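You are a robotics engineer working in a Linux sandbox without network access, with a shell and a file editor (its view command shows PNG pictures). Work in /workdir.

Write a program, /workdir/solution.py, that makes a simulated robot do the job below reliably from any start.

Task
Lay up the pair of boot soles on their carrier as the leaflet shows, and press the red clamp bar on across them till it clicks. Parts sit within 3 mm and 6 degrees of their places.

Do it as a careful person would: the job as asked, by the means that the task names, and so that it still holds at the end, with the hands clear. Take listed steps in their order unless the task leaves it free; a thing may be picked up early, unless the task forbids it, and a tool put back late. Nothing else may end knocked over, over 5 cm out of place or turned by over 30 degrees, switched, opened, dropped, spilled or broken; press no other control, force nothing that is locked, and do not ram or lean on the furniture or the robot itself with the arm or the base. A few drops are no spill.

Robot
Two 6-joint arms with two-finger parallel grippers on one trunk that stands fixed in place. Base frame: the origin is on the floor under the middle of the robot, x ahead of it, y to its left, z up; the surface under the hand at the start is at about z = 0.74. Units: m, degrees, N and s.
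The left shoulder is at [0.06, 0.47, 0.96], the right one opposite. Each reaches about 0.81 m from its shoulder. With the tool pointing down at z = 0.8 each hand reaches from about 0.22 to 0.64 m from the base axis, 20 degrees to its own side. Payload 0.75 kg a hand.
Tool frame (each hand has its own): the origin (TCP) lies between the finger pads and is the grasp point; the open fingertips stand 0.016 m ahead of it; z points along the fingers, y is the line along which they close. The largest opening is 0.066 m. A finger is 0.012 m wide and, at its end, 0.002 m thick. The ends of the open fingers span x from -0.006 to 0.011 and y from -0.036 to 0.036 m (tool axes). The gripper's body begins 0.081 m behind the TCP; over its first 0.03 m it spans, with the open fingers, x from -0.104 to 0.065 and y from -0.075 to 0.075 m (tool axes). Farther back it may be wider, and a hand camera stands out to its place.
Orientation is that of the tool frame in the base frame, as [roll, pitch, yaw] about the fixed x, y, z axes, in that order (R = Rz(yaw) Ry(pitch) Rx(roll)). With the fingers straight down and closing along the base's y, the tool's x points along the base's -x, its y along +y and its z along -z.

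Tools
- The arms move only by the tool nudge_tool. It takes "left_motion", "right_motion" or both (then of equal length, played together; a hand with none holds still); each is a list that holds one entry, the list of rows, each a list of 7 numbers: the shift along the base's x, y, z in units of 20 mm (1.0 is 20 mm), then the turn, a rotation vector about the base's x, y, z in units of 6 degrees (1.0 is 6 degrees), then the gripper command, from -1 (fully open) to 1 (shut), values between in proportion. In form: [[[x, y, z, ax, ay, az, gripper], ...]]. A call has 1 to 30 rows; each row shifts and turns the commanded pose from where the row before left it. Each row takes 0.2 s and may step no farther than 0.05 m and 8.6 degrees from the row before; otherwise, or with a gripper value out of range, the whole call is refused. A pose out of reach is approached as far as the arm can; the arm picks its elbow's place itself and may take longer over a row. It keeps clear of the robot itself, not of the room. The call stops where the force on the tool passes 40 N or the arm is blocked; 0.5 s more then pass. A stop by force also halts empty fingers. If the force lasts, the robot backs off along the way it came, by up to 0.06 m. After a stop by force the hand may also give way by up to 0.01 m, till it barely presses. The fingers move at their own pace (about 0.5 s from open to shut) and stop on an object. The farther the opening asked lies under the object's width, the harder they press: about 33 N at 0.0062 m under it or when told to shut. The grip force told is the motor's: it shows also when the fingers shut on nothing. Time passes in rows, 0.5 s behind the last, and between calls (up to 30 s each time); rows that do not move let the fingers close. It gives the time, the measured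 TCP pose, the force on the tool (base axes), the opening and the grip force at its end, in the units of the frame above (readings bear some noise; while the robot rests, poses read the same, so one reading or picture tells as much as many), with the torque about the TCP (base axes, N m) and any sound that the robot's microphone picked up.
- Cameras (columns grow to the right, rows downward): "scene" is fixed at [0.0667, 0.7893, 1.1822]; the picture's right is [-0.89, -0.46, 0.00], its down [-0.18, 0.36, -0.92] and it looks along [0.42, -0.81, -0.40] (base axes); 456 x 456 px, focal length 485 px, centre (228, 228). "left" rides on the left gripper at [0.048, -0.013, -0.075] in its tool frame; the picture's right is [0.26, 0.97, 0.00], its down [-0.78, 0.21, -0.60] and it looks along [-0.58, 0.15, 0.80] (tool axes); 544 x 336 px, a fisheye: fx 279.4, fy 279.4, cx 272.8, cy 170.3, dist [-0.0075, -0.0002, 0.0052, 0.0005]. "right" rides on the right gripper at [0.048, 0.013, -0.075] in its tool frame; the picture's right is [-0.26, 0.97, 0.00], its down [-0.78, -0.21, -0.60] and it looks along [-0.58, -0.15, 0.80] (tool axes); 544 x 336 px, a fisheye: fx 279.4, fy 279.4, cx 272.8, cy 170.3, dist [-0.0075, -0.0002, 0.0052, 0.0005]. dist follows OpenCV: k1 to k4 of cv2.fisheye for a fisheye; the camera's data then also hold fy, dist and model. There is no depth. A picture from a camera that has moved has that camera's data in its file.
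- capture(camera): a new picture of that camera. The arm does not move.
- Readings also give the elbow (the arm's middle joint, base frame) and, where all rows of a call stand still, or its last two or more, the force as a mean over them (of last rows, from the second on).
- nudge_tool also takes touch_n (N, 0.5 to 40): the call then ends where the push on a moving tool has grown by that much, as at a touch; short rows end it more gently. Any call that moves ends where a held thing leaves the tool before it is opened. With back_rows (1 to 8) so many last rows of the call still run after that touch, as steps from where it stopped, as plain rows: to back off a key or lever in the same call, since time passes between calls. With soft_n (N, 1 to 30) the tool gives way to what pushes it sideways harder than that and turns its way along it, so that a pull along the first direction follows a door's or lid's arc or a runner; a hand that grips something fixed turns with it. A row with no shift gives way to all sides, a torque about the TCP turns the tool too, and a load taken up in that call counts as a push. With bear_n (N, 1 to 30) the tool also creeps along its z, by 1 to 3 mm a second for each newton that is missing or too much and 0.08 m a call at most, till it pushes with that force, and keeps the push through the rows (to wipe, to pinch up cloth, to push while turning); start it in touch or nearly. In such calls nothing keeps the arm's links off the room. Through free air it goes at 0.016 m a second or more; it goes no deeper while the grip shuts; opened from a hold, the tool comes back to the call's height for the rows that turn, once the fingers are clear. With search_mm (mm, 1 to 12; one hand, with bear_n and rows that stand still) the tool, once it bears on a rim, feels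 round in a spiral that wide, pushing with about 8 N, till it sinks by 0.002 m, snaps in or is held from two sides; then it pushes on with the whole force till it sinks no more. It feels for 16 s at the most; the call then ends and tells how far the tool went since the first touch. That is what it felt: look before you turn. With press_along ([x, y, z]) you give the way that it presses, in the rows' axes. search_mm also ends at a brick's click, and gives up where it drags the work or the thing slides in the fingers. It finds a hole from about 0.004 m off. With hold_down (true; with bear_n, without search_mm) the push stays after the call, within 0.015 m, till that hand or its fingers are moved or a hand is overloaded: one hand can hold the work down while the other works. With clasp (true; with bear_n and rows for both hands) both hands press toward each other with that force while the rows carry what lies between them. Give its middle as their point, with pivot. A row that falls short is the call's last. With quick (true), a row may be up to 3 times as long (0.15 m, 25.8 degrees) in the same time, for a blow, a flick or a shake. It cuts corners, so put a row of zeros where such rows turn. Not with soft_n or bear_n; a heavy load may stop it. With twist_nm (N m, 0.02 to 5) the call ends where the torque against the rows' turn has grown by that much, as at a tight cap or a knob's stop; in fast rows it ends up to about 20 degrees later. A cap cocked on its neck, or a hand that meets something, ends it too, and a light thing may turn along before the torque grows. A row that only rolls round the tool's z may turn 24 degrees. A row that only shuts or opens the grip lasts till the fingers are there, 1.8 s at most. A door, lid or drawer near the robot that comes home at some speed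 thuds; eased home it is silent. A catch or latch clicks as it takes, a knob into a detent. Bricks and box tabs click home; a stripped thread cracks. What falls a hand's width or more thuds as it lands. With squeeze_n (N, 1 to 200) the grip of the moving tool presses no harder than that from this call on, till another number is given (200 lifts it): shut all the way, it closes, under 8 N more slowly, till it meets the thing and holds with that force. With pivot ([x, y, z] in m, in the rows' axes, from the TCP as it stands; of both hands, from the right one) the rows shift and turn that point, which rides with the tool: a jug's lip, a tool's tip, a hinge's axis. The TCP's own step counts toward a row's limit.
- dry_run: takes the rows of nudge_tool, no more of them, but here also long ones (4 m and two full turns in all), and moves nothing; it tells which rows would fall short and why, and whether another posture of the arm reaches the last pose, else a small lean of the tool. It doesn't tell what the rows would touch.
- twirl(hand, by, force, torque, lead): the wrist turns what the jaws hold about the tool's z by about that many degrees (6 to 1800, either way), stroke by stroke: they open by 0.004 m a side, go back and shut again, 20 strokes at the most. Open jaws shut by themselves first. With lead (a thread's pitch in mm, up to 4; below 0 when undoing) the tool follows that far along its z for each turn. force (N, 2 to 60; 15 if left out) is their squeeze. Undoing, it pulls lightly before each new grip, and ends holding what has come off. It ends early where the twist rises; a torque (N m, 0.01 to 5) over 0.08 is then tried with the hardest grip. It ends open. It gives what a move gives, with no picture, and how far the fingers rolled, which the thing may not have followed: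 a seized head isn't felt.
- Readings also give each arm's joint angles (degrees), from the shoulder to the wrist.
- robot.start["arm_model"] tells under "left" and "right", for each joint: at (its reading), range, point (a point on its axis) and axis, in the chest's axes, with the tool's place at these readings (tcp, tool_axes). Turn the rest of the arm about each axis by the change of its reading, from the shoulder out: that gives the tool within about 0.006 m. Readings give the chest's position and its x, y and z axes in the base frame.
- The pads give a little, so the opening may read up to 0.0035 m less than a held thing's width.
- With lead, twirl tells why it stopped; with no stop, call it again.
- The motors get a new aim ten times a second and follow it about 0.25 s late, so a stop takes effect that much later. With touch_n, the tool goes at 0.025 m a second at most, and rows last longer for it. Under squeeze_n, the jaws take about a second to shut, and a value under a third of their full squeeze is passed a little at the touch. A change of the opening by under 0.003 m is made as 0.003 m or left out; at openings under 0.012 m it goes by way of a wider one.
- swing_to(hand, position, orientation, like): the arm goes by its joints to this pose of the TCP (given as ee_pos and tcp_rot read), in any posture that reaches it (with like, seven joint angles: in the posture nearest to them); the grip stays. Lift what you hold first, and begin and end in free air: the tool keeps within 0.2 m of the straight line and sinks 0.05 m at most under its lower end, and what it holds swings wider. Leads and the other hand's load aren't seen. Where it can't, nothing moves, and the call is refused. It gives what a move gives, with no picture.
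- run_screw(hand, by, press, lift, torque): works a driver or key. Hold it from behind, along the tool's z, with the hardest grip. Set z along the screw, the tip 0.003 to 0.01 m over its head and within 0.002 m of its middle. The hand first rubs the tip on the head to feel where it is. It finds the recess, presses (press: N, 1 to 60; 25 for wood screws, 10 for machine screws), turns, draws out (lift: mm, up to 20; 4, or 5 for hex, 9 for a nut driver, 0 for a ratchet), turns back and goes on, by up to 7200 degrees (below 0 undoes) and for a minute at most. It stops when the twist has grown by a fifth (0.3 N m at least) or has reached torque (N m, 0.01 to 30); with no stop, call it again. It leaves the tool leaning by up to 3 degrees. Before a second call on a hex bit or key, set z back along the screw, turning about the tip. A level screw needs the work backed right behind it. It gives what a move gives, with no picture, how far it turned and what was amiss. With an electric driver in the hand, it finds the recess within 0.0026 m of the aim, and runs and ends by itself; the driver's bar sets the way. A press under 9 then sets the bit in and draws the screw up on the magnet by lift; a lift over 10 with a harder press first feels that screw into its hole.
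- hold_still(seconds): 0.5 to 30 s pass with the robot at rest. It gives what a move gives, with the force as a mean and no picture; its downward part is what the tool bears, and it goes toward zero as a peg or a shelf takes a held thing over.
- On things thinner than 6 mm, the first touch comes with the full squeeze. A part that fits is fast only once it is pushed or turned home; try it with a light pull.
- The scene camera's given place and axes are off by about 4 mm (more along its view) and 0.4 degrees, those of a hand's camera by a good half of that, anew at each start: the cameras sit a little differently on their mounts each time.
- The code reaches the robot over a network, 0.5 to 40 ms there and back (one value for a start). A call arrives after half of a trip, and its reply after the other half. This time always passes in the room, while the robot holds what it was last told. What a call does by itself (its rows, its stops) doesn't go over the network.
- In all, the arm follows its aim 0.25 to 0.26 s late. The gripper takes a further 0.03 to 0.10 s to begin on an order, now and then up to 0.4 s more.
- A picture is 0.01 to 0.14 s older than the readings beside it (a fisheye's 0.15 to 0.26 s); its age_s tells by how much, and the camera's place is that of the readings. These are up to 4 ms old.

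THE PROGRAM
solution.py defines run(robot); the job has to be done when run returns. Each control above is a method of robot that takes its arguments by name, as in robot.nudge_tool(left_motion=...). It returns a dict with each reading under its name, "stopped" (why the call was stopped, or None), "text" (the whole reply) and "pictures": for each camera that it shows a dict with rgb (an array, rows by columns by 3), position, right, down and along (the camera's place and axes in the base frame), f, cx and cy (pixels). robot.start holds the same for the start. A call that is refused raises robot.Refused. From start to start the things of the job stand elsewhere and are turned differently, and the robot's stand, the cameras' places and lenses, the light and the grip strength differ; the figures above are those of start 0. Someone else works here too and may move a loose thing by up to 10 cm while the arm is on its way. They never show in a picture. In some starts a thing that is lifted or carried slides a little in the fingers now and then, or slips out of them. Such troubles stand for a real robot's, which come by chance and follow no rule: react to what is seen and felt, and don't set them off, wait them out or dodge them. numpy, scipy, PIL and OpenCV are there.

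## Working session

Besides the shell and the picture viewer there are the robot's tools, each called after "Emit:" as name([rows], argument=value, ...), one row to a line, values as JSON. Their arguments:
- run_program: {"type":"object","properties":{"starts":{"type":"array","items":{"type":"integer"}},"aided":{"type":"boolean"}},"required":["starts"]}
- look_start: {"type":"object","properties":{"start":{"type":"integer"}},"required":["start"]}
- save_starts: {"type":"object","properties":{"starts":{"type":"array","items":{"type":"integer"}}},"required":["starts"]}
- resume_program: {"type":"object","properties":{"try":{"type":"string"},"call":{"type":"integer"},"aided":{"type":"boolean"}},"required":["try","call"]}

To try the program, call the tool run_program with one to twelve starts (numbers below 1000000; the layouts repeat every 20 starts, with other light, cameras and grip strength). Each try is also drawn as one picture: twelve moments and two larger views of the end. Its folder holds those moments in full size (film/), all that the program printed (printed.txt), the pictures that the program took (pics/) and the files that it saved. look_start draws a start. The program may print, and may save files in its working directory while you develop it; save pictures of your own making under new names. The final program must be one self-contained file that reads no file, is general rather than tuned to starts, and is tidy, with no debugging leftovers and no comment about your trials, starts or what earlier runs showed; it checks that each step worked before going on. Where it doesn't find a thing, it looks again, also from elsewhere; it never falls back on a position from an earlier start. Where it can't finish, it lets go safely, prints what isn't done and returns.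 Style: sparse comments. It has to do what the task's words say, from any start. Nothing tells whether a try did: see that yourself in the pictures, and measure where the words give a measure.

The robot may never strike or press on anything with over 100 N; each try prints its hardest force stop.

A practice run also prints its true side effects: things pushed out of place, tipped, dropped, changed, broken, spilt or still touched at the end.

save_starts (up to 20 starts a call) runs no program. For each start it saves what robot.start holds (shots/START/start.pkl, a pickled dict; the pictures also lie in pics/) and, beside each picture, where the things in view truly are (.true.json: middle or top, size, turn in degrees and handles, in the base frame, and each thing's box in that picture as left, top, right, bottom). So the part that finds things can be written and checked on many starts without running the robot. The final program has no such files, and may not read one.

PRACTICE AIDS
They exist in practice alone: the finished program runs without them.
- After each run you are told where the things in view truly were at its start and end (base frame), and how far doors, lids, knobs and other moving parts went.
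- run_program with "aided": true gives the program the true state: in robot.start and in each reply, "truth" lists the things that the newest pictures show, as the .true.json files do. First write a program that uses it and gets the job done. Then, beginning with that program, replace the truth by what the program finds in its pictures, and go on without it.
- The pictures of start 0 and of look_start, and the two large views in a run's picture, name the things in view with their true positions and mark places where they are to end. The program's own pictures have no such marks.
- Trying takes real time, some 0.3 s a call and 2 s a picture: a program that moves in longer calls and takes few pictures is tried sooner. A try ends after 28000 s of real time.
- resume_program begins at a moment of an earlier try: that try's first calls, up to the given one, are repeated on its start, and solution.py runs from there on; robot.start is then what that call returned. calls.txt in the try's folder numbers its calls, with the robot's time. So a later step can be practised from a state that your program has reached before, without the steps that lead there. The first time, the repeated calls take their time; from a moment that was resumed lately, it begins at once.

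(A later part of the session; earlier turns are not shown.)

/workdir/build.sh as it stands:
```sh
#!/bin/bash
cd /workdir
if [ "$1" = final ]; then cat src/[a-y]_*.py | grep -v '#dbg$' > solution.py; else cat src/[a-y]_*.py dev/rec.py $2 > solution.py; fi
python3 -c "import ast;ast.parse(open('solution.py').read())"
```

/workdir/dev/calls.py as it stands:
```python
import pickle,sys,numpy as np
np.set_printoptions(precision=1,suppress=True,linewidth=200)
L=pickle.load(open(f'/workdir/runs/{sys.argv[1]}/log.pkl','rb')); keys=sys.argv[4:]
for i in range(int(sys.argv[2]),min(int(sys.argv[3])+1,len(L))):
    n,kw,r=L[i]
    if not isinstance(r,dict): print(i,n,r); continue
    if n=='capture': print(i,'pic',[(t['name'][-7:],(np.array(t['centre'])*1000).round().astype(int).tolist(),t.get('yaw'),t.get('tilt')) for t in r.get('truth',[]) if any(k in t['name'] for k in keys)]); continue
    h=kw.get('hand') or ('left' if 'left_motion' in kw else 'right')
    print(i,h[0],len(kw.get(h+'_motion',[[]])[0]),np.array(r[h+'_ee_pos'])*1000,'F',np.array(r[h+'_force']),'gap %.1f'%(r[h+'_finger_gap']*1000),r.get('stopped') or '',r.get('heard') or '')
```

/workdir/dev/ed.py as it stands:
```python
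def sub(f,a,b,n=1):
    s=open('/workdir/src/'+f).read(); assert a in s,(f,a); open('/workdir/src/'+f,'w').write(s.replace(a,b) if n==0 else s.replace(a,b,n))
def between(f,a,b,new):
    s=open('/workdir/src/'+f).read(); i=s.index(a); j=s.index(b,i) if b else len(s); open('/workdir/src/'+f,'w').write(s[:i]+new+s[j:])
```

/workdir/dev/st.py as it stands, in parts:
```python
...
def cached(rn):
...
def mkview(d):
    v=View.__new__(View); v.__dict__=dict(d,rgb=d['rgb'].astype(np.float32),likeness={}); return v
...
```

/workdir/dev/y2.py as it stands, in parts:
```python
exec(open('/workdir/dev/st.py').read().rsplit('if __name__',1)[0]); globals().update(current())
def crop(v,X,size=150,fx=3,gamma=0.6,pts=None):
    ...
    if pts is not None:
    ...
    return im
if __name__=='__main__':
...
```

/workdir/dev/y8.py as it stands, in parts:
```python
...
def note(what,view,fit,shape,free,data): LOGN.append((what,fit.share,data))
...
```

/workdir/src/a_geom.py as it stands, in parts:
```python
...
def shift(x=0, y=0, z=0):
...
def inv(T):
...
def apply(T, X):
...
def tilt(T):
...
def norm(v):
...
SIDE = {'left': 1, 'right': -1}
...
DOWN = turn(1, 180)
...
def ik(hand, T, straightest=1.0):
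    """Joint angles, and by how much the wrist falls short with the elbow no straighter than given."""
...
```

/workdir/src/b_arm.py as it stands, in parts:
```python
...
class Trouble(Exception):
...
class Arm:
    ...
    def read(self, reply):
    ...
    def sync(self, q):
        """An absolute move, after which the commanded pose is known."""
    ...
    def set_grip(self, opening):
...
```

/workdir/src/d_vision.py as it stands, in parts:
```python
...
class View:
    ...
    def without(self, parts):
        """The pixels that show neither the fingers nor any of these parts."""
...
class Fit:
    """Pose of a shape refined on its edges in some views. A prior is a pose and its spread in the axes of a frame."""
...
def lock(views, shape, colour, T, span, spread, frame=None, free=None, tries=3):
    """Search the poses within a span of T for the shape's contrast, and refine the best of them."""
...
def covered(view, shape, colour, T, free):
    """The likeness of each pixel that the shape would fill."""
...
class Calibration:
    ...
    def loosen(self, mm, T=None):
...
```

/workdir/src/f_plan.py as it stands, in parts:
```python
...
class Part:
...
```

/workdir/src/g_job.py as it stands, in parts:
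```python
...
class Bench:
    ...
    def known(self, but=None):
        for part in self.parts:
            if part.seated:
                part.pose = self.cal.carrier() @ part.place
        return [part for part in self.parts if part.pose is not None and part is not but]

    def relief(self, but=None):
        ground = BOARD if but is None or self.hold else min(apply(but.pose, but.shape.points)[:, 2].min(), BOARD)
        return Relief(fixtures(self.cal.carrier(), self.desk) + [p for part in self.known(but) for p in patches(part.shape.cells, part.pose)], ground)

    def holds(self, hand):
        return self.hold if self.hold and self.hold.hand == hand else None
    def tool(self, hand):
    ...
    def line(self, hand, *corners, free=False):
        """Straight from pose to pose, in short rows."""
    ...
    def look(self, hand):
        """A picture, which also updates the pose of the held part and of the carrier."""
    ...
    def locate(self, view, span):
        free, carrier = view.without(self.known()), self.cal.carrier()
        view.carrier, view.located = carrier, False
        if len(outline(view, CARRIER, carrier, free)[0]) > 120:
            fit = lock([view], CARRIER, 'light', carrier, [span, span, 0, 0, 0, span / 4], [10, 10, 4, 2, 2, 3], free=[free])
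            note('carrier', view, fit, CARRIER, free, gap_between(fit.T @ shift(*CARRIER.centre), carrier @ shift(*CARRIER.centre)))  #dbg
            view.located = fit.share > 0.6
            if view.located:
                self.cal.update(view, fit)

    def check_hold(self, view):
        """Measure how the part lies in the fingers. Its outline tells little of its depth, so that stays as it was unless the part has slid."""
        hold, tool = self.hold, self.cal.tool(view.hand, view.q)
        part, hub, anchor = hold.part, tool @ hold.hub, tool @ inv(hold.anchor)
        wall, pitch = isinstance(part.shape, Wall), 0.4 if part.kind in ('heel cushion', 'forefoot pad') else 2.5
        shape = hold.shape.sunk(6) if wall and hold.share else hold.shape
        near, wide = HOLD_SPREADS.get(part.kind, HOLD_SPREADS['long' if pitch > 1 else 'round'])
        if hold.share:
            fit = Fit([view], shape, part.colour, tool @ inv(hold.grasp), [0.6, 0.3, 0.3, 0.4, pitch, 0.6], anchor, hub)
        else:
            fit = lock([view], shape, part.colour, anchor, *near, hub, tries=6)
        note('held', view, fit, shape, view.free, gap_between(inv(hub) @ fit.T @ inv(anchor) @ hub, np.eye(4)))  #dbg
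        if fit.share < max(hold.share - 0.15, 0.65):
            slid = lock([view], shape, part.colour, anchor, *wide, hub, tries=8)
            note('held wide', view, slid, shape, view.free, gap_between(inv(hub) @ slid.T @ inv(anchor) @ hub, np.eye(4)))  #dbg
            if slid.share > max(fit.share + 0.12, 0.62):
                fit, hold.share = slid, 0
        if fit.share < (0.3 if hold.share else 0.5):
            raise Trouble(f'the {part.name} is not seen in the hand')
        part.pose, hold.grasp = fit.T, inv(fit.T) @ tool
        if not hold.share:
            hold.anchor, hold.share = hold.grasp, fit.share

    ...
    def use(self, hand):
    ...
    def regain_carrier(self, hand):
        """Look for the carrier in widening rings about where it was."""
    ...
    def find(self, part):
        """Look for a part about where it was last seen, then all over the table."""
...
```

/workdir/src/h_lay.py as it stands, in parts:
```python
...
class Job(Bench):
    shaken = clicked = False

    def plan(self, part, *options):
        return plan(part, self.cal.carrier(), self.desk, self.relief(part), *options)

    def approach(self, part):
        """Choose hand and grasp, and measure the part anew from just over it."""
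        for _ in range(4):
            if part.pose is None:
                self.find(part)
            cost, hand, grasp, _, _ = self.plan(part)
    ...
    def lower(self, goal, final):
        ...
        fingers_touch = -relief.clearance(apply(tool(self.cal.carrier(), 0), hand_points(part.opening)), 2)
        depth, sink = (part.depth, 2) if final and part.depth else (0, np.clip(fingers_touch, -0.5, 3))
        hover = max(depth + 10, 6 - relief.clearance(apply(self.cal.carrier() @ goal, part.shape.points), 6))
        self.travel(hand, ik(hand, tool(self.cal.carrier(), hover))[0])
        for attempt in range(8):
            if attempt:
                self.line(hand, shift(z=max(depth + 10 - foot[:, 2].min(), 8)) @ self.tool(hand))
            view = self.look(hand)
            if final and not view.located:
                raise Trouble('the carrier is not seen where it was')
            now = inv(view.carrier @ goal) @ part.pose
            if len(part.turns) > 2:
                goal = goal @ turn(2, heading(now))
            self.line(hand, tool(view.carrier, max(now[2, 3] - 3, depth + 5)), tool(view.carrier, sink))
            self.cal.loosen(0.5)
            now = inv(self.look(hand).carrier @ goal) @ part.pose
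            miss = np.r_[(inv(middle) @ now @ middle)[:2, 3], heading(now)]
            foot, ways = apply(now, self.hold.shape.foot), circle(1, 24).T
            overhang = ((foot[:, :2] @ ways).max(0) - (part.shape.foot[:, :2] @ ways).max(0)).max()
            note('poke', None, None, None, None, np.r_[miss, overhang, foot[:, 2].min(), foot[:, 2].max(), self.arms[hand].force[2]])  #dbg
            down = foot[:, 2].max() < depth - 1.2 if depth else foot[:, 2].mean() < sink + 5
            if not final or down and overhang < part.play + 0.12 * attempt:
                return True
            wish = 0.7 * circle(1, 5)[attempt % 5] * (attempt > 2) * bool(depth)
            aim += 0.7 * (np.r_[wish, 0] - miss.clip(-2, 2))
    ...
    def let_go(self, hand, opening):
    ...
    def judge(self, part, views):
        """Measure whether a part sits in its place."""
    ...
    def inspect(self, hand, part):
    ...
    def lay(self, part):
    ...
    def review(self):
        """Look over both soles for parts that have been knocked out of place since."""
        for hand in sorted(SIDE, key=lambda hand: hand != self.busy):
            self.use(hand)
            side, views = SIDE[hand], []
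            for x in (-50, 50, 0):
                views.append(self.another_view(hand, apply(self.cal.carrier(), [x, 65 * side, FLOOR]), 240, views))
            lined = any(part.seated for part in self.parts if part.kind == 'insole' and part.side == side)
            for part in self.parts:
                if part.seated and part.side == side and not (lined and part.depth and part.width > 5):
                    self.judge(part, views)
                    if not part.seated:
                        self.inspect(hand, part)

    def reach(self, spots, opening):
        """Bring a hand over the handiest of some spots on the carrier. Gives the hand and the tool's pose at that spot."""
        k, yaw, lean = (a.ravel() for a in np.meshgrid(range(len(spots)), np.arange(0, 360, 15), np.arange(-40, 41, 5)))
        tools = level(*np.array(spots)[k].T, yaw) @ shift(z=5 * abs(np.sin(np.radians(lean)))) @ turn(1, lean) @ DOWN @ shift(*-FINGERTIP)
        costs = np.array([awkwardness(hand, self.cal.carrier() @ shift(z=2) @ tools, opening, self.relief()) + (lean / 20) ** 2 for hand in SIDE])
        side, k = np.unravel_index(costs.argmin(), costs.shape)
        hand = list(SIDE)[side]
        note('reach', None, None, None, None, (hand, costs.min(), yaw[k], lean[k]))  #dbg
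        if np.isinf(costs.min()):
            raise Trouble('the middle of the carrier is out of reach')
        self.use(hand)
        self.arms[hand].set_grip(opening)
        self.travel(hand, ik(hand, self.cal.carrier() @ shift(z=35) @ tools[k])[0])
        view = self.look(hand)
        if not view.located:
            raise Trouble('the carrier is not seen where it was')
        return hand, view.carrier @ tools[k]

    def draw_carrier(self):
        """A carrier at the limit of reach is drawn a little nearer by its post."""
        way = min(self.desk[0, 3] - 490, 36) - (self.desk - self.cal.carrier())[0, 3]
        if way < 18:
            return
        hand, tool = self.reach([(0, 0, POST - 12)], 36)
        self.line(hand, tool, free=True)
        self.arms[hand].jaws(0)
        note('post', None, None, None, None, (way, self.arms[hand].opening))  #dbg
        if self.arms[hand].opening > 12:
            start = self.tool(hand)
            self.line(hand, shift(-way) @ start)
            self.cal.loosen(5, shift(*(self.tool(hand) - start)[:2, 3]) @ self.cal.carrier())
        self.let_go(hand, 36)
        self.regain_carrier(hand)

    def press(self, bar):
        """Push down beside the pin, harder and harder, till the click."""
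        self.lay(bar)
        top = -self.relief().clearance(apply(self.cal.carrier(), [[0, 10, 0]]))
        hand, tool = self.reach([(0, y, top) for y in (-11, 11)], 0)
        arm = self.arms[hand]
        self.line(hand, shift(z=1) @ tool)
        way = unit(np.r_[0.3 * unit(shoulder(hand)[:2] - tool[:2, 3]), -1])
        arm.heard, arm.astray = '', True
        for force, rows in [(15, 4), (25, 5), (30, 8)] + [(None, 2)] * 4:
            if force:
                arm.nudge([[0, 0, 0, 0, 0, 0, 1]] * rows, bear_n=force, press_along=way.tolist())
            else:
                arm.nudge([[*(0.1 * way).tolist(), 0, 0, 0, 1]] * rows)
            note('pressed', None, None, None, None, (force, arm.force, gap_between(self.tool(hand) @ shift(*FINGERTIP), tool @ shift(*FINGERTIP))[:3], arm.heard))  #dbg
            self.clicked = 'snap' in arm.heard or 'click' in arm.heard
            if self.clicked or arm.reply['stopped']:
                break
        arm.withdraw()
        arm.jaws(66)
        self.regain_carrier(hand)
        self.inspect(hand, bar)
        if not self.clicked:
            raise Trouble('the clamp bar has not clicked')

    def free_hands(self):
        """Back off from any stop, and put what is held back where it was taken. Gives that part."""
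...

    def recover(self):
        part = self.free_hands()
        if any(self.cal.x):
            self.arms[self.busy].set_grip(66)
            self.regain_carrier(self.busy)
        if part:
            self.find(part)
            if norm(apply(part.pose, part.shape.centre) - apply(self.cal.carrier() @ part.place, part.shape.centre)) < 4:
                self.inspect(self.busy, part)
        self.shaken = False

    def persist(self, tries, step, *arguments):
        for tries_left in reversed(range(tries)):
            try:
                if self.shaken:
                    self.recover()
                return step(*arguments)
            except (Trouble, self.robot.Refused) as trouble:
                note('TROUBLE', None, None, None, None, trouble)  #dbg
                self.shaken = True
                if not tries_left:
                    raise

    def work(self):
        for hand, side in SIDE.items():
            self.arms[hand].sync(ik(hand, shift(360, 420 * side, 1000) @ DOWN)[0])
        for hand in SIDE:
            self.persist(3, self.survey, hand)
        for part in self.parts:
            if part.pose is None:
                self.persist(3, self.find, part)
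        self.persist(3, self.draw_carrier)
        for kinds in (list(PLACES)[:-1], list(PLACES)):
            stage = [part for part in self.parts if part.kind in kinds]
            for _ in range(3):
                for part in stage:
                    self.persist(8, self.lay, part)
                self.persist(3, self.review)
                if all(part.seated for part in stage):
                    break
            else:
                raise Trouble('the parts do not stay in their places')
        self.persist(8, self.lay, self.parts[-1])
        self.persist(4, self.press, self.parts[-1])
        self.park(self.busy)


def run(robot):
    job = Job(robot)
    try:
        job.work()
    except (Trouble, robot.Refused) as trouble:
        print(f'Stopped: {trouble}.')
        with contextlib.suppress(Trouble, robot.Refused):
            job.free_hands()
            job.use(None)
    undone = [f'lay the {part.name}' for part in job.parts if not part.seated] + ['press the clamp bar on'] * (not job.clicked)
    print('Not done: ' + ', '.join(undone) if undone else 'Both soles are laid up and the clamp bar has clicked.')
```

```bash
cd /workdir && python3 - <<'E'
exec(open('/workdir/dev/ed.py').read())
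sub('g_job.py',"view.carrier, view.located = carrier, False","view.carrier, view.located, view.lost = carrier, False, False")
sub('g_job.py',"            view.located = fit.share > 0.6\n","            view.located, view.lost = fit.share > 0.6, fit.share <= 0.6\n")
sub('h_lay.py',"""            if final and not view.located:
                raise Trouble('the carrier is not seen where it was')
""","")
sub('h_lay.py',"""            now = inv(self.look(hand).carrier @ goal) @ part.pose
""","""            before, view = view, self.look(hand)
            if final and before.lost and view.lost:
                raise Trouble('the carrier is not seen where it was')
            now = inv(view.carrier @ goal) @ part.pose
""")
sub('h_lay.py',"        if not view.located:\n            raise Trouble('the carrier is not seen where it was')\n        return hand","        if view.lost:\n            raise Trouble('the carrier is not seen where it was')\n        return hand")
sub('h_lay.py',"    shaken = clicked = False\n","    shaken = clicked = False\n    reviewed = None\n")
between('h_lay.py',"            lined = any(","    def reach(",'''            for part in self.parts:
                if part.seated and part.side == side:
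                    shown = np.array([[len(covered(view, part.shape, part.colour, part.pose, mask)) for mask in (view.without(self.known(part)), view.free)]
                                      for view in views]).sum(0)
                    if shown[0] > 0.5 * shown[1]:
                        self.judge(part, views)
                    if not part.seated:
                        self.inspect(hand, part)

''')
sub('h_lay.py',"""        self.lay(bar)
        top =""","""        top =""")
sub('h_lay.py',"    def press(self, bar):","    def press(self):")
sub('h_lay.py',"        self.inspect(hand, bar)\n","        self.inspect(hand, self.parts[-1])\n")
sub('h_lay.py',"        self.let_go(hand, 36)\n        self.regain_carrier(hand)\n","        self.let_go(hand, 36)\n        self.regain_carrier(hand)\n        if (start - self.cal.carrier())[0, 3] < way / 2:\n            raise Trouble('the carrier has not come along')\n")
sub('h_lay.py',"""        way = min(self.desk[0, 3] - 490, 36) - (self.desk - self.cal.carrier())[0, 3]
""","""        start = self.cal.carrier()
        way = min(self.desk[0, 3] - 490, 36) - (self.desk - start)[0, 3]
""")
sub('h_lay.py',"""            start = self.tool(hand)
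            self.line(hand, shift(-way) @ start)
            self.cal.loosen(5, shift(*(self.tool(hand) - start)[:2, 3]) @ self.cal.carrier())
""","""            self.line(hand, shift(-way) @ self.tool(hand))
            self.cal.loosen(5, shift(*(self.tool(hand) - tool)[:2, 3]) @ start)
""")
between('h_lay.py',"    def recover(self):","    def persist(",'''    def recover(self):
        dropped, before = self.free_hands(), self.cal.carrier()
        self.arms[self.busy].set_grip(66)
        if dropped:
            self.reviewed = None
            self.find(dropped)
        if any(self.cal.x):
            self.regain_carrier(self.busy)
        carrier = self.cal.carrier()
        for part in self.known():
            if not part.seated and (part is dropped or norm((carrier - before)[:2, 3]) > 3):
                if norm(apply(part.pose, part.shape.centre) - apply(carrier @ part.place, part.shape.centre)) < 5:
                    self.inspect(self.busy, part)
        self.shaken = False

''')
between('h_lay.py',"    def work(self):","def run(robot)",'''    def advance(self):
        """Do the first thing that is still to do. The soles are looked over before the insoles and the bar go on."""
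        part = next((part for part in self.parts if not part.seated), None)
        if self.clicked:
            return
        if part is None:
            self.press()
        elif part.kind in ('insole', 'clamp bar') and self.reviewed != part.kind:
            self.review()
            self.reviewed = part.kind
        else:
            self.lay(part)

    def work(self):
        for hand, side in SIDE.items():
            self.arms[hand].sync(ik(hand, shift(360, 420 * side, 1000) @ DOWN)[0])
        for hand in SIDE:
            self.persist(3, self.survey, hand)
        for part in self.parts:
            if part.pose is None:
                self.persist(3, self.find, part)
        with contextlib.suppress(Trouble):
            self.persist(2, self.draw_carrier)
        for _ in range(40):
            self.persist(8, self.advance)
        self.use(None)


''')
E
sed -n '/def press/,/def free_hands/p' src/h_lay.py
cat > dev/z6.py <<'E'
exec(open('/workdir/dev/y2.py').read().rsplit('if __name__',1)[0])
import types
kind=sys.argv[1]; Job.judge.__globals__['note']=lambda w,v,f,s,fr,d: w=='inspect' and OUT.append(d)
for rn in sys.argv[2:]:
    N,V=cached(rn)
    for i,n in enumerate(N):
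        if n['what']=='inspect' and kind in N[i-1]['what']:
            m=N[i-1]; part=Part(kind,1 if 'left' in m['what'] else -1 if 'right' in m['what'] else 0); part.pose=m['T']; c=apply(m['T'],part.shape.centre)
            t=min([t for t in m['truth'] if kind in t['name']],key=lambda t:norm(np.array(t['centre'])*1000-c))
            views=[mkview(V[k]) for k in sorted(k for k in V if k<=n['call'])[-2:]]
            for v in views: v.carrier=n['C']
            me=Job.__new__(Job); me.cal=types.SimpleNamespace(carrier=lambda:n['C']); me.known=lambda p:[]; OUT=[]
            f=me.judge(part,views)
            print(rn[4:],n['call'],part.seated,OUT[-1].round(1),'tilt %.1f'%tilt(f.T),'|',t['tilt'],t['foot_top_z'])
E
R="019_start0 019_start3 019_start5 019_start7 019_start8 019_start14"; python3 dev/z6.py 'toe guard' $R > /tmp/o1 & python3 dev/z6.py 'heel counter' $R > /tmp/o2; wait; cat /tmp/o1 /tmp/o2; python3 dev/x4.py & python3 dev/y8.py 'heel counter'; wait
```

```text
    def press(self):
        """Push down beside the pin, harder and harder, till the click."""
        top = -self.relief().clearance(apply(self.cal.carrier(), [[0, 10, 0]]))
        hand, tool = self.reach([(0, y, top) for y in (-11, 11)], 0)
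        arm = self.arms[hand]
        self.line(hand, shift(z=1) @ tool)
        way = unit(np.r_[0.3 * unit(shoulder(hand)[:2] - tool[:2, 3]), -1])
        arm.heard, arm.astray = '', True
        for force, rows in [(15, 4), (25, 5), (30, 8)] + [(None, 2)] * 4:
            if force:
                arm.nudge([[0, 0, 0, 0, 0, 0, 1]] * rows, bear_n=force, press_along=way.tolist())
            else:
                arm.nudge([[*(0.1 * way).tolist(), 0, 0, 0, 1]] * rows)
            note('pressed', None, None, None, None, (force, arm.force, gap_between(self.tool(hand) @ shift(*FINGERTIP), tool @ shift(*FINGERTIP))[:3], arm.heard))  #dbg
            self.clicked = 'snap' in arm.heard or 'click' in arm.heard
            if self.clicked or arm.reply['stopped']:
                break
        arm.withdraw()
        arm.jaws(66)
        self.regain_carrier(hand)
        self.inspect(hand, self.parts[-1])
        if not self.clicked:
            raise Trouble('the clamp bar has not clicked')

    def free_hands(self):
start0 322 False [-2.3  0.9 -4.1 -8.2 -4.2 -1.4  0.5] tilt 9.2 | 0 [0.752, 0.786]
start0 354 True [ 0.2 -0.6  0.3  0.1  0.4 -1.7  0.8] tilt 0.4 | 0 [0.772, 0.806]
start0 372 True [ 0.1 -0.1  0.3 -0.2 -0.  -0.8  0.8] tilt 0.2 | 0 [0.772, 0.806]
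start3 293 True [ 0.1 -0.4  0.5  0.2  0.  -0.5  0.8] tilt 0.2 | 0 [0.772, 0.806]
start3 318 True [ 0.   0.4  0.4 -0.5 -0.1 -0.7  0.8] tilt 0.5 | 0 [0.772, 0.806]
start3 361 True [-0.9  0.7  1.9  0.   0.   1.8  0.8] tilt 0.1 | 0 [0.772, 0.806]
start5 230 True [0.4 0.3 0.1 0.  0.5 0.5 0.8] tilt 0.5 | 0 [0.772, 0.806]
start5 248 True [ 0.5 -0.   0.2  0.2  0.2  0.   0.8] tilt 0.3 | 0 [0.772, 0.806]
start5 269 True [ 1.2 -0.7  0.5  0.5  0.7 -2.   0.8] tilt 0.9 | 0 [0.772, 0.806]
start5 318 False [ 0.2 -1.5  5.2 -1.6 -0.2 -0.   0.8] tilt 1.6 | 0 [0.778, 0.812]
start5 337 True [-0.8  1.2 -0.3  0.2  0.2  0.6  0.7] tilt 0.2 | 0 [0.772, 0.806]
start7 231 True [-0.7 -1.8 -0.2  0.2 -0.4 -3.2  0.8] tilt 0.5 | 0 [0.772, 0.806]
start7 274 True [-0.1 -0.4  0.9  0.5 -0.2  0.8  0.7] tilt 0.6 | 0 [0.772, 0.806]
start7 311 True [-0.5 -0.4  0.4 -0.4  0.3 -0.3  0.8] tilt 0.5 | 0 [0.772, 0.806]
start8 367 False [-1.1  2.6  5.1  0.1  1.4  3.2  0.7] tilt 1.4 | 0 [0.778, 0.812]
start8 413 False [-3.8  0.8  6.2  0.5 -0.5  1.9  0.7] tilt 0.7 | 0 [0.778, 0.812]
start8 459 False [-2.3  1.3  5.4 -0.3 -0.8 -1.2  0.7] tilt 0.9 | 5 [0.772, 0.814]
start8 502 True [ 1.3  0.8 -0.2  0.4  0.6  0.8  0.8] tilt 0.7 | 0 [0.772, 0.806]
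start14 314 False [-4.   3.4  7.6 -1.2 -0.4  4.7  0.7] tilt 1.3 | 0 [0.778, 0.812]
start14 345 True [-0.2  0.9  0.9 -0.  -0.2  2.5  0.8] tilt 0.2 | 0 [0.772, 0.806]
start14 391 False [ 3.6  6.1 10.1  1.3 -1.   3.5  0.8] tilt 1.7 | 4 [0.778, 0.819]
start14 449 False [-2.2  1.3 -9.4 -0.2 -0.9  1.   0.6] tilt 0.9 | 0 [0.752, 0.786]
start0 253 True [-1.1  0.1 -0.1  0.1 -0.  -1.1  0.9] tilt 0.1 | 0 [0.772, 0.824]
start0 274 True [-0.2  0.1 -0.5 -0.3 -0.7 -0.1  0.9] tilt 0.8 | 0 [0.772, 0.824]
start3 218 True [-0.5  0.3  0.1  0.   0.1 -1.4  0.9] tilt 0.1 | 0 [0.772, 0.824]
start3 253 True [-0.5 -0.2  0.  -0.3 -0.6  0.1  0.9] tilt 0.7 | 0 [0.772, 0.824]
start5 186 True [-0.4  0.2  0.1  0.2  0.  -0.5  1. ] tilt 0.2 | 0 [0.772, 0.824]
start5 211 True [-1.3  0.2 -0.6 -0.3 -0.5 -0.5  0.9] tilt 0.6 | 0 [0.772, 0.824]
start7 178 True [-0.9  0.5  0.4  0.1  0.2 -0.9  1. ] tilt 0.3 | 0 [0.772, 0.824]
start7 199 True [-0.7 -0.3 -0.2 -0.3 -1.1 -0.1  0.9] tilt 1.1 | 0 [0.772, 0.824]
start8 292 True [-0.3  0.3 -0.2  0.1 -0.2 -0.1  0.9] tilt 0.2 | 0 [0.772, 0.824]
start8 317 True [-0.8  0.1  0.1 -0.2 -0.3  0.2  0.9] tilt 0.3 | 0 [0.772, 0.824]
start14 236 True [-0.1  0.6  0.8  0.5  0.2  0.9  0.9] tilt 0.5 | 0 [0.772, 0.824]
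start14 264 True [-1.  -0.2  0.1 -0.3 -0.2  0.8  0.9] tilt 0.4 | 0 [0.772, 0.824]
heel counter lost 0 share [0.72 0.8 ]
   pos 25 median [ 0.26 -0.31  0.08  0.07 -0.08] rms [0.52 0.88 2.12 1.21 1.21]
board 15 med [-0.77  0.06  0.81  0.    0.81] rms [1.85 3.61 1.  ]
sole 12 med [-2.95 -0.12  3.46  1.    0.67] rms [4.2 4.8 4.9]
```

```bash
cd /workdir && python3 dev/y8.py 'heel counter' v; R="019_start0 019_start3 019_start5 019_start7 019_start8 019_start14"; (for k in 'heel cushion' shank; do python3 dev/z6.py "$k" $R; done > /tmp/o1 & for k in 'forefoot pad' 'clamp bar'; do python3 dev/z6.py "$k" $R; done > /tmp/o2; wait); cat /tmp/o1 /tmp/o2 | awk '!(/True/ && /\| 0 \[0.772/)'; cat /tmp/o1 /tmp/o2 | wc -l
```

```text
start0 237 l l 5  0.82[ 1.5 -1.1 -1.2 -1.5  0.7 -1.5]
      242 0.84 [ 0.4 -1.1  0.2  0.1  1.2] t0
      246 0.83 [ 0.5 -0.9  0.1  0.8  1.2] t0
start0 263 r r 5  0.80[ 1.1  1.3 -1.4  1.2  0.3  3.2]
      267 0.86 [-0.1 -0.9  0.6 -0.1 -0.6] t1
start3 199 l l 5  0.73[ 0.4 -0.9 -0.6 -0.7  0.4 -1. ]
      203 0.73 [-1.4 -0.7  5.2  2.5  1.7] t1
      207 0.73 [-0.3 -0.2  5.6  3.1  3.9] t0
      211 0.76 [-0.8 -0.8  6.   3.   2.7] t1
start3 228 r r 10  0.65[-0.9 -0.4  0.2  0.4 -0.2  2.5]
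      233 0.76 [-0.3 -0.6  1.  -1.3 -0.7] t1
      237 0.75 [-0.3  0.4  0.3 -0.6 -0.4] t3
      245 0.78 [ 0.3 -0.3  1.2 -0.4 -0.3] t1
start5 175 l l 5  0.78[ 1.  -1.  -1.2 -1.5  0.7 -1.6]
      179 0.78 [ 0.6 -0.2 -0.3  0.8 -0.4] t1
start5 195 r r 10  0.79[-0.1 -0.4 -0.4 -0.7  0.1 -1.3]
      199 0.75 [ 0.3 -0.9 -1.5 -0.3 -0.6] t1
      203 0.82 [ 0.3 -0.6 -1.   0.3 -0.8] t1
start7 167 l l 5  0.80[ 1.6 -1.4 -0.8 -1.2  0.8 -1.5]
      171 0.82 [ 0.8 -0.1  0.   1.1 -0.2] t1
start7 188 r r 5  0.82[ 0.4  1.4 -1.4  1.2  0.9  0.5]
      192 0.76 [ 0.3  0.1 -0.  -1.3  0.1] t1
start8 281 l l 5  0.80[ 1.7 -1.  -1.  -1.3  0.8 -1.9]
      285 0.82 [ 0.1 -1.1 -0.1  0.2 -0. ] t1
start8 302 r r 5  0.80[ 1.7  1.1 -1.2  1.1  0.7  4.1]
      306 0.88 [-0.7 -0.1 -0.2 -0.   0.2] t0
      310 0.88 [-0.3 -0.1 -0.2 -0.8  0.6] t0
start14 211 l l 10  0.80[ 2.3  0.6 -0.4  0.3 -0.2  3.7]
      216 0.84 [ 0.3  1.6 -1.1 -0.3  0. ] t1
      220 0.85 [ 0.5  1.5 -1.   0.1 -0.1] t1
      228 0.76 [ 0.2  1.3 -0.3 -0.6 -0.8] t1
start14 245 r r 5  0.72[ 1.2  1.4 -0.7  1.2  0.5  2.8]
      249 0.76 [ 0.5 -1.1  1.2  0.7  1. ] t0
      253 0.78 [ 0.8 -0.8  1.7  1.2 -0.1] t1
      257 0.79 [-0.4 -1.4  2.   1.2  0.8] t0
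heel counter lost 0 share [0.72 0.8 ]
   pos 25 median [ 0.26 -0.31  0.08  0.07 -0.08] rms [0.52 0.88 2.12 1.21 1.21]
start0 75 False [-0.5 -0.   2.6 -0.   0.3 -0.   0.9] tilt 0.3 | 6 [0.772, 0.786]
start0 428 True [-0.5 -0.1  0.2 -0.2  0.5  0.1  1. ] tilt 0.5 | 0 [0.789, 0.803]
start3 598 True [-1.3  1.7  3.1 -0.6  2.3 -0.2  0.9] tilt 2.4 | 0 [0.789, 0.803]
start5 457 True [-0.5 -1.4 -1.2  0.  -1.5  0.   0.9] tilt 1.5 | 0 [0.789, 0.803]
start7 418 True [-0.5  0.1  1.2 -0.2 -0.  -0.   1. ] tilt 0.2 | 0 [0.789, 0.803]
start14 709 True [-0.7  0.2  2.2 -0.1  0.3 -0.1  1. ] tilt 0.3 | 0 [0.789, 0.803]
41
```

```bash
cd /workdir && cp src/g_job.py /tmp/g_keep.py && python3 - <<'E'
exec(open('/workdir/dev/ed.py').read())
sub('g_job.py',"if fit.share < max(hold.share - 0.15, 0.65):","if fit.share < 0.85:")
sub('g_job.py',"max(fit.share + 0.12, 0.62)","max(fit.share + 0.07, 0.62)")
E
(for k in 'heel counter' 'heel cushion' shank; do python3 dev/y8.py "$k"; done > /tmp/o1 & for k in 'forefoot pad' 'toe guard' insole; do python3 dev/y8.py "$k"; done > /tmp/o2; wait); cat /tmp/o1 /tmp/o2;  python3 dev/y8.py 'heel counter' v 019_start3; cp /tmp/g_keep.py src/g_job.py; (for k in 'heel cushion' shank; do python3 dev/y8.py "$k"; done > /tmp/o1 & for k in 'forefoot pad' 'toe guard' insole; do python3 dev/y8.py "$k"; done > /tmp/o2; wait); cat /tmp/o1 /tmp/o2
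```

```text
heel counter lost 0 share [0.72 0.8 ]
   pos 25 median [ 0.27 -0.15 -0.01 -0.15  0.01] rms [0.48 0.87 1.93 1.43 1.33]
heel cushion lost 0 share [0.69 0.73]
   pos 17 median [-0.02 -0.21  0.02  0.   -0.25] rms [0.44 0.5  0.65 0.   2.09]
shank lost 1 share [0.8  0.82]
   pos 18 median [-0.36 -0.04  0.66 -0.3  -0.96] rms [0.47 0.37 0.92 0.42 1.28]
forefoot pad lost 0 share [0.65 0.7 ]
   pos 13 median [-0.63 -0.33  0.26 -0.06 -0.65] rms [0.74 0.51 1.16 0.54 1.62]
   neg 2 median [ 0.52 -0.1   0.15 -0.38 -0.19] rms [0.79 0.64 0.55 0.42 0.71]
toe guard lost 0 share [0.68 0.81]
   pos 60 median [-0.79 -0.12 -0.39 -0.02  0.12] rms [2.43 1.36 1.8  1.11 0.89]
   neg 39 median [-1.5   1.96  0.51  3.16 -1.09] rms [3.2  4.14 1.29 3.76 2.86]
insole lost 0 share [0.88 0.92]
   pos 26 median [-0.78  0.59  1.14  0.05 -0.13] rms [1.07 2.99 1.53 0.6  0.5 ]
   neg 13 median [-0.19  0.78  0.4  -0.09  0.22] rms [0.89 1.09 0.59 0.53 0.42]
start3 199 l l 5  0.73/0.80[ 1.3 -0.1 -3.9 -1.1  0.9  0.5]
      203 0.73/0.51 [-1.4 -0.7  5.2  2.5  1.7] t1
      207 0.73/0.56 [-0.3 -0.2  5.6  3.1  3.9] t0
      211 0.76/0.88 [-0.1 -0.6  2.   1.2  0.4] t1
start3 228 r r 10  0.65/0.68[-1.  -0.4  2.9  0.5 -0.6  3.1]
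      233 0.76/0.79 [-0.3 -0.6  1.  -1.3 -0.7] t1
      237 0.77/0.77 [-0.2  0.5 -1.3 -0.6 -0.5] t3
      245 0.82/0.79 [ 0.4 -0.2 -0.6 -0.3 -0.1] t1
heel counter lost 0 share [0.66 0.69]
   pos 7 median [-0.21 -0.23  1.03 -0.35 -0.08] rms [0.58 0.51 3.09 1.71 1.64]
heel cushion lost 0 share [0.69 0.73]
   pos 17 median [-0.16 -0.21  0.02  0.   -0.47] rms [0.43 0.49 0.54 0.   2.1 ]
shank lost 1 share [0.8  0.82]
   pos 18 median [-0.01 -0.1   0.86 -0.28 -1.04] rms [0.47 0.46 1.52 0.49 1.3 ]
forefoot pad lost 0 share [0.63 0.69]
   pos 13 median [-0.63 -0.48  0.26 -0.06 -1.13] rms [0.75 0.51 0.91 0.59 1.84]
   neg 2 median [ 0.51 -0.08  0.17 -1.09 -0.22] rms [0.79 0.62 0.57 1.42 0.75]
toe guard lost 0 share [0.68 0.81]
   pos 60 median [-0.78 -0.34 -0.75 -0.12  0.12] rms [2.42 1.3  1.85 0.84 0.87]
   neg 39 median [-1.25  1.79  0.91  2.75 -1.2 ] rms [2.69 3.61 1.22 3.44 2.3 ]
insole lost 0 share [0.88 0.92]
   pos 26 median [-0.78  0.59  1.14  0.05 -0.13] rms [1.07 2.99 1.53 0.6  0.5 ]
   neg 13 median [-0.19  0.78  0.4  -0.09  0.22] rms [0.89 1.09 0.59 0.53 0.42]
```

```bash
cd /workdir && python3 - <<'E'
exec(open('/workdir/dev/ed.py').read())
between('g_job.py',"        if fit.share < max(hold.share - 0.15, 0.65):","            note('held wide'","""        if fit.share < 0.85:
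            sunk = [shift(*-drop * anchor[:3, 2]) @ anchor for drop in (3, 6, 9)]
            slid = max([lock([view], shape, part.colour, anchor, *wide, hub, tries=6)] + [Fit([view], shape, part.colour, T, near[1], T, hub) for T in sunk],
                       key=lambda fit: fit.share)
""")
sub('g_job.py',"max(fit.share + 0.12, 0.62)","max(fit.share + 0.08, 0.62)")
E
(for k in 'heel counter' 'heel cushion' shank; do python3 dev/y8.py "$k"; done > /tmp/o1 & for k in 'forefoot pad' 'toe guard'; do python3 dev/y8.py "$k"; done > /tmp/o2; wait); cat /tmp/o1 /tmp/o2;  python3 dev/y8.py 'heel counter' v 019_start3
```

```text
heel counter lost 0 share [0.72 0.8 ]
   pos 25 median [ 0.29 -0.2  -0.16 -0.15 -0.02] rms [0.53 0.86 2.09 1.29 1.21]
heel cushion lost 0 share [0.69 0.73]
   pos 17 median [-0.02 -0.21  0.01  0.   -0.25] rms [0.45 0.5  0.63 0.   2.09]
shank lost 1 share [0.8  0.82]
   pos 18 median [-0.36 -0.04  0.66 -0.3  -0.96] rms [0.47 0.37 0.92 0.42 1.28]
forefoot pad lost 0 share [0.63 0.69]
   pos 13 median [-0.63 -0.41  0.26 -0.06 -0.95] rms [0.75 0.5  0.97 0.61 1.74]
   neg 2 median [ 0.51 -0.08  0.17 -1.09 -0.22] rms [0.79 0.62 0.57 1.42 0.75]
toe guard lost 0 share [0.68 0.81]
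   pos 60 median [-0.78 -0.2  -0.41 -0.08  0.12] rms [2.43 1.39 1.83 1.03 0.84]
   neg 39 median [-1.32  1.53  0.99  2.55 -0.77] rms [2.5  3.41 1.35 3.25 2.85]
start3 199 l l 5  0.73/0.80[ 1.3 -0.1 -3.9 -1.1  0.9  0.5]
      203 0.73/0.56 [-1.4 -0.7  5.2  2.5  1.7] t1
      207 0.73/0.65 [-0.3 -0.2  5.6  3.1  3.9] t0
      211 0.76/0.60 [-0.8 -0.8  6.   3.   2.7] t1
start3 228 r r 10  0.65/0.68[-1.  -0.4  2.9  0.5 -0.6  3.1]
      233 0.76/0.79 [-0.3 -0.6  1.  -1.3 -0.7] t1
      237 0.77/0.76 [-0.2  0.5 -1.3 -0.6 -0.5] t3
      245 0.82/0.79 [ 0.4 -0.2 -0.6 -0.3 -0.1] t1
heel counter lost 0 share [0.66 0.69]
   pos 7 median [-0.29 -0.23  1.03 -0.35 -0.08] rms [0.65 0.56 3.76 1.99 1.92]
```

```bash
cd /workdir && python3 - <<'E'
exec(open('/workdir/dev/ed.py').read())
between('g_job.py',"            sunk = [shift(*-drop","            note('held wide'","""            starts = [(anchor, wide)] + [(shift(*-drop * anchor[:3, 2]) @ anchor, near) for drop in (3.5, 7)]
            slid = max((lock([view], shape, part.colour, T, *search, hub, tries=4) for T, search in starts), key=lambda fit: fit.share)
""")
sub('g_job.py',"max(fit.share + 0.08, 0.62)","max(fit.share + 0.07, 0.62)")
E
time (for k in 'heel counter' 'heel cushion' shank; do python3 dev/y8.py "$k"; done > /tmp/o1 & for k in 'forefoot pad' 'toe guard'; do python3 dev/y8.py "$k"; done > /tmp/o2; wait); cat /tmp/o1 /tmp/o2;  python3 dev/y8.py 'heel counter' v 019_start3
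```

```text
heel counter lost 0 share [0.72 0.8 ]
   pos 25 median [ 0.3  -0.1  -0.35 -0.28 -0.08] rms [0.48 0.84 0.85 0.84 0.72]
heel cushion lost 0 share [0.69 0.73]
   pos 17 median [-0.16 -0.21  0.05  0.   -0.47] rms [0.42 0.48 0.56 0.   2.1 ]
shank lost 1 share [0.8  0.82]
   pos 18 median [-0.36 -0.04  0.66 -0.3  -0.96] rms [0.47 0.37 0.92 0.42 1.28]
forefoot pad lost 0 share [0.65 0.7 ]
   pos 13 median [-0.63 -0.41 -0.35 -0.06 -0.61] rms [0.73 0.84 1.13 0.56 1.58]
   neg 2 median [ 0.52 -0.1   0.15 -0.38 -0.19] rms [0.79 0.64 0.55 0.42 0.71]
toe guard lost 0 share [0.7  0.81]
   pos 60 median [-0.78 -0.02 -0.95  0.17  0.17] rms [2.32 1.49 1.93 0.92 0.91]
   neg 39 median [-1.25  4.02  0.29  3.64 -0.62] rms [3.53 4.56 1.03 4.1  2.08]
start3 199 l l 5  0.73/0.80[ 1.3 -0.2 -3.6 -1.1  0.7  0.5]
      203 0.73/0.89 [-0.4  0.1 -1.5 -0.6  1. ] t1
      207 0.87 [ 0.5  0.6 -0.3  0.1  0.4] t0
      211 0.88 [ 0.  -0.1 -0.  -0.1 -0.5] t1
start3 228 r r 10  0.65/0.68[-1.  -0.4  2.9  0.5 -0.6  3.1]
      233 0.76/0.79 [-0.3 -0.6  1.  -1.3 -0.7] t1
      237 0.77/0.75 [-0.2  0.5 -1.3 -0.6 -0.5] t3
      245 0.82/0.79 [ 0.4 -0.2 -0.6 -0.3 -0.1] t1
heel counter lost 0 share [0.66 0.69]
   pos 7 median [ 0.03  0.13 -0.56 -0.6  -0.46] rms [0.33 0.44 0.95 0.72 0.58]
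real	1m28.590s
user	1m57.309s
sys	0m2.002s
```

```bash
cd /workdir && sed -i 's/for T, search in starts/for T, room in starts/; s/T, \*search, hub/T, *room, hub/' src/g_job.py && ./build.sh dev && python3 -m pyflakes solution.py 2>/dev/null | head
```

```text
(no output)
```

Emit:
run_program(starts=[37,24], aided=true)

```text
start 37: the program ran to its end; ended at 1357 s after 626 calls; force stops 0; side effects: none; picture: runs/020_start37/film.png
truly, at the start (base frame, m): sole carrier middle [0.588, -0.05, 0.769], turned -90.0 degrees; heel counter middle [0.472, 0.206, 0.775], turned 63.0 degrees; toe guard middle [0.713, 0.158, 0.766], turned -90.0 degrees; heel cushion middle [0.558, 0.145, 0.754], turned -90.0 degrees; nylon shank middle [0.609, 0.241, 0.754], turned -166.0 degrees; forefoot pad middle [0.633, 0.15, 0.754], turned -90.0 degrees; left insole middle [0.604, -0.44, 0.763], turned -90.0 degrees; heel counter middle [0.483, -0.25, 0.775], turned -3.0 degrees; toe guard middle [0.747, -0.297, 0.766], turned -103.0 degrees; heel cushion middle [0.576, -0.256, 0.754], turned -90.0 degrees; nylon shank middle [0.535, -0.345, 0.754], turned -110.0 degrees; forefoot pad middle [0.651, -0.261, 0.754], turned -90.0 degrees; right insole middle [0.587, 0.329, 0.763], turned -90.0 degrees; clamp bar middle [0.604, -0.513, 0.756], turned 180.0 degrees; sole parts board middle [0.605, -0.371, 0.75], turned -90.0 degrees; sole parts board middle [0.588, 0.24, 0.75], turned -90.0 degrees
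truly, at the end (base frame, m): sole carrier middle [0.533, -0.056, 0.769], turned -91.0 degrees; heel counter middle [0.417, 0.019, 0.798], turned -91.0 degrees; toe guard middle [0.651, 0.0, 0.789], turned -98.0 degrees; left insole middle [0.533, 0.007, 0.784], turned -91.0 degrees; heel counter middle [0.414, -0.129, 0.798], turned -92.0 degrees; toe guard middle [0.649, -0.117, 0.789], turned -84.0 degrees; right insole middle [0.531, -0.122, 0.784], turned -91.0 degrees; clamp bar middle [0.533, -0.056, 0.794], turned -91.0 degrees; sole parts board middle [0.589, 0.239, 0.75], turned -90.0 degrees; sole parts board middle [0.605, -0.371, 0.75], turned -90.0 degrees; polishing cloth middle [0.871, 0.338, 0.761], its own corners [[0.824, 0.294, 0.745], [0.871, 0.248, 0.745], [0.929, 0.383, 0.745], [0.809, 0.352, 0.752]], 22% lying open; rag tray middle [0.873, 0.315, 0.757], turned -90.0 degrees
Both soles are laid up and the clamp bar has clicked.

start 24: the program ran to its end; ended at 1888 s after 752 calls; force stops 0; side effects: none; picture: runs/020_start24/film.png
truly, at the start (base frame, m): sole carrier middle [0.488, -0.05, 0.769], turned -90.0 degrees; heel counter middle [0.33, 0.181, 0.773], turned -173.0 degrees; toe guard middle [0.613, 0.158, 0.766], turned -90.0 degrees; heel cushion middle [0.458, 0.145, 0.754], turned -90.0 degrees; nylon shank middle [0.478, 0.228, 0.754], turned -90.0 degrees; forefoot pad middle [0.533, 0.15, 0.754], turned -90.0 degrees; left insole middle [0.5, -0.44, 0.763], turned -93.0 degrees; heel counter middle [0.352, -0.256, 0.775], turned 33.0 degrees; toe guard middle [0.661, -0.245, 0.765], turned 177.0 degrees; heel cushion middle [0.479, -0.255, 0.754], turned -93.0 degrees; nylon shank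 middle [0.534, -0.386, 0.754], turned -93.0 degrees; forefoot pad middle [0.554, -0.263, 0.754], turned -93.0 degrees; right insole middle [0.487, 0.329, 0.763], turned -90.0 degrees; clamp bar middle [0.497, -0.513, 0.756], turned 177.0 degrees; sole parts board middle [0.488, 0.24, 0.75], turned -90.0 degrees; sole parts board middle [0.504, -0.371, 0.75], turned -93.0 degrees
truly, at the end (base frame, m): sole carrier middle [0.488, -0.049, 0.769], turned -90.0 degrees; heel counter middle [0.371, 0.024, 0.798], turned -91.0 degrees; toe guard middle [0.605, 0.01, 0.789], turned -96.0 degrees; left insole middle [0.488, 0.015, 0.784], turned -90.0 degrees; heel counter middle [0.371, -0.123, 0.798], turned -89.0 degrees; toe guard middle [0.606, -0.107, 0.789], turned -84.0 degrees; right insole middle [0.489, -0.113, 0.784], turned -90.0 degrees; clamp bar middle [0.498, -0.513, 0.756], turned 177.0 degrees; sole parts board middle [0.488, 0.24, 0.75], turned -90.0 degrees; sole parts board middle [0.504, -0.371, 0.75], turned -93.0 degrees; polishing cloth middle [0.771, 0.338, 0.761], its own corners [[0.724, 0.294, 0.745], [0.771, 0.248, 0.745], [0.829, 0.383, 0.745], [0.709, 0.352, 0.752]], 22% lying open; rag tray middle [0.773, 0.315, 0.757], turned -90.0 degrees; sole leaflet middle [0.827, -0.024, 0.873], turned -91.0 degrees
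Stopped: there is no way to take the clamp bar.
Not done: lay the clamp bar, press the clamp bar on
```

```bash
cd /workdir; cat > dev/n.sh <<'E'
#!/bin/bash
# n.sh run from to width : condensed notes
grep -v ' carrier sh\| held sh\| held wide\| shut \| put \| at  ' /workdir/runs/$1/notes.txt | awk -v a=${2:-37} -v b=${3:-9999} '$1+0>=a && $1+0<=b' | sed 's/ t[0-9]* / /; s/  */ /g; s/\[ /[/' | cut -c1-${4:-110}
E
cat > dev/s.py <<'E'
"""one line per part: plans, pokes, verdicts"""
import sys,re,glob
for a in sys.argv[1:]:
  for d in sorted(glob.glob('/workdir/runs/'+a)):
    print('==',d[14:]); line=''; pokes=0; cur=None
    for l in open(d+'/notes.txt'):
        w=l.split()
        if len(w)<3 or not w[0].isdigit(): print(l.rstrip()[:200]); continue
        k=w[2] if w[1][0]=='t' else w[1]
        if k=='poke': pokes+=1; continue
        if k not in('plan','inspect','TROUBLE','TEXT','reach','pressed','post'): continue
        if pokes: line+=' p%d'%pokes; pokes=0
        if k=='plan':
            name=' '.join(w[3:-3])
            if name!=cur: line+=(' | ' if line else '')+w[0]+' '+''.join(x[:2] for x in name.split()); cur=name
            line+=' %s%s%s'%(w[-3][0],w[-1],'(%s)'%w[-2] if float(w[-2])>9 else '')
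        elif k=='inspect':
            v=[float(x) for x in l[l.index('[')+1:l.index(']')].split()]
            line+=' i' if (v[0]**2+v[1]**2)**.5<1.7 and v[2]<1.6 and v[6]>.65 else ' i[%.1f %.1f %.1f w%.1f]'%(*v[:3],v[6])
        elif k=='TROUBLE': line+=' <%s %s>'%(w[0],'SLIP' if 'left the tool' in l else ' '.join(w[3:])[:60])
        elif k=='TEXT' and 'left the tool' not in l: line+=' {%s %s}'%(w[0],' '.join(w[2:])[:50])
        elif k in('reach','post'): line+=' | '+w[0]+' '+k
        elif k=='pressed': line+=' '+w[3]
    print(line)
E
python3 dev/s.py '020*'; dev/n.sh 020_start37 37 52; python3 dev/calls.py 020_start37 36 50 carrier; dev/n.sh 020_start37 608 700 150
```

```text
== 020_start24
36 lehecu l10 p2 i | 59 rihecu r10 p1 i | 79 lesh l15 p2 i | 104 rish r10(26.7) p1 i | 125 lefopa l35 p1 i | 146 rifopa r20 <154 SLIP> r25 p1 i | 177 leheco l10 p2 i | 201 riheco r10 p1 i | 223 letogu l40 p2 i | 247 ritogu r35 p1 i i i i i i i i i i i | 284 lein r-20 p1 i | 304 riin l30 p1 r0 p2 i[1.2 4.3 0.9 w0.8] i[2.2 2.2 6.7 w0.8] <348 the right insole does not sit in its place> r0 p1 i[2.0 0.8 0.6 w0.9] i i | 385 clba l-50(inf) l-50(inf) l-50(inf) l-50(inf) <429 there is no way to take the clamp bar> l-50(inf) l-50(inf) l-50(inf) l-50(inf) <475 there is no way to take the clamp bar> l-50(inf) l-50(inf) l-50(inf) l-50(inf) <521 there is no way to take the clamp bar> l-50(inf) l-50(inf) l-50(inf) l-50(inf) <567 there is no way to take the clamp bar> l-50(inf) l-50(inf) l-50(inf) l-50(inf) <613 there is no way to take the clamp bar> l-50(inf) l-50(inf) l-50(inf) l-50(inf) <659 there is no way to take the clamp bar> l-50(inf) l-50(inf) l-50(inf) l-50(inf) <705 there is no way to take the clamp bar> l-50(inf) l-50(inf) l-50(inf) l-50(inf) <751 there is no way to take the clamp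 bar>
== 020_start37
 | 36 reach | 40 post | 47 lehecu l10 p4 i | 80 rihecu r10 p2 i | 104 lesh l25 p1 i | 125 rish r10 p1 i | 146 lefopa l-45 <156 the fingers missed the left forefoot pad> l-45 l40 p2 i | 197 rifopa r-30 <209 the fingers missed the right forefoot pad> r25 <222 the fingers missed the right forefoot pad> r40 p8 i | 275 leheco l10 p3 i | 305 riheco r10 p5 i | 341 letogu l40(10.0) l40(10.2) p1 l45 p1 l45 p1 i | 397 ritogu r40 p8 i i[-1.0 0.3 1.7 w0.8] i i i i i i i i i | 458 lein r0 p1 r35 <486 the fingers missed the left insole> r45 r35 p2 i[1.1 -1.2 2.6 w0.9] | 528 riin l40(10.2) p1 r0 p1 i i i | 581 clba r-20 p1 i[-0.6 -0.7 1.7 w0.9] | 603 reach 15 {608 snap} 25 <618 the carrier is not to be seen>
40 post 58.60036850620827 17.5
47 plan left heel cushion left 0.1 10
51 left heel cushion sh0.81 n60 [6.43 9.71 1.45 0.01 0.15 0. 0.81 0.2 ]
36 pic [('carrier', [588, -50, 769], -90.0, 0)]
37 r 24 [584.7 -57.5 827.6] F [ 0.7  1.5 -0.3] gap 36.0  
38 pic [('carrier', [588, -50, 769], -90.0, 0)]
39 r 10 [584.2 -57.5 789. ] F [-2.7 -1.7  0.8] gap 36.0  
40 r 2 [584.5 -57.7 789.2] F [-4.  -1.9  0.5] gap 17.5  
41 r 12 [533.6 -62.6 789.3] F [ 4.3 -0.4 -1.1] gap 17.5  
42 r 1 [533.1 -62.5 789.4] F [-3.9 -3.6 -0.4] gap 17.5  
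43 r 2 [532.6 -62.7 789.2] F [-1.2 -1.2  0. ] gap 35.6  
44 r 11 [532.7 -62.3 830.3] F [-0.8 -1.6 -1.1] gap 35.6  
45 r 2 [533.3 -61.5 831.4] F [-0.4 -0.2 -0.6] gap 65.7  
46 r 18 [423.9 -87.8 950.6] F [2.  3.  1.2] gap 65.7  
47 pic [('carrier', [535, -54, 769], -90.0, 0)]
48 r 21 [ 543.7 -284.2  988.6] F [3.1 1.2 1.9] gap 65.7  
49 l 30 [550.3 147.7 858.4] F [-2.6  2.4  0.9] gap 66.0  
50 l 13 [547.  136.5 816.1] F [-3.1  2.9 -0.4] gap 66.0  
608 TEXT snap
608 pressed 25 [-1.7 -1.5 20.4] [0.8 0.27 0.17] snap
618 TROUBLE the carrier is not to be seen
```

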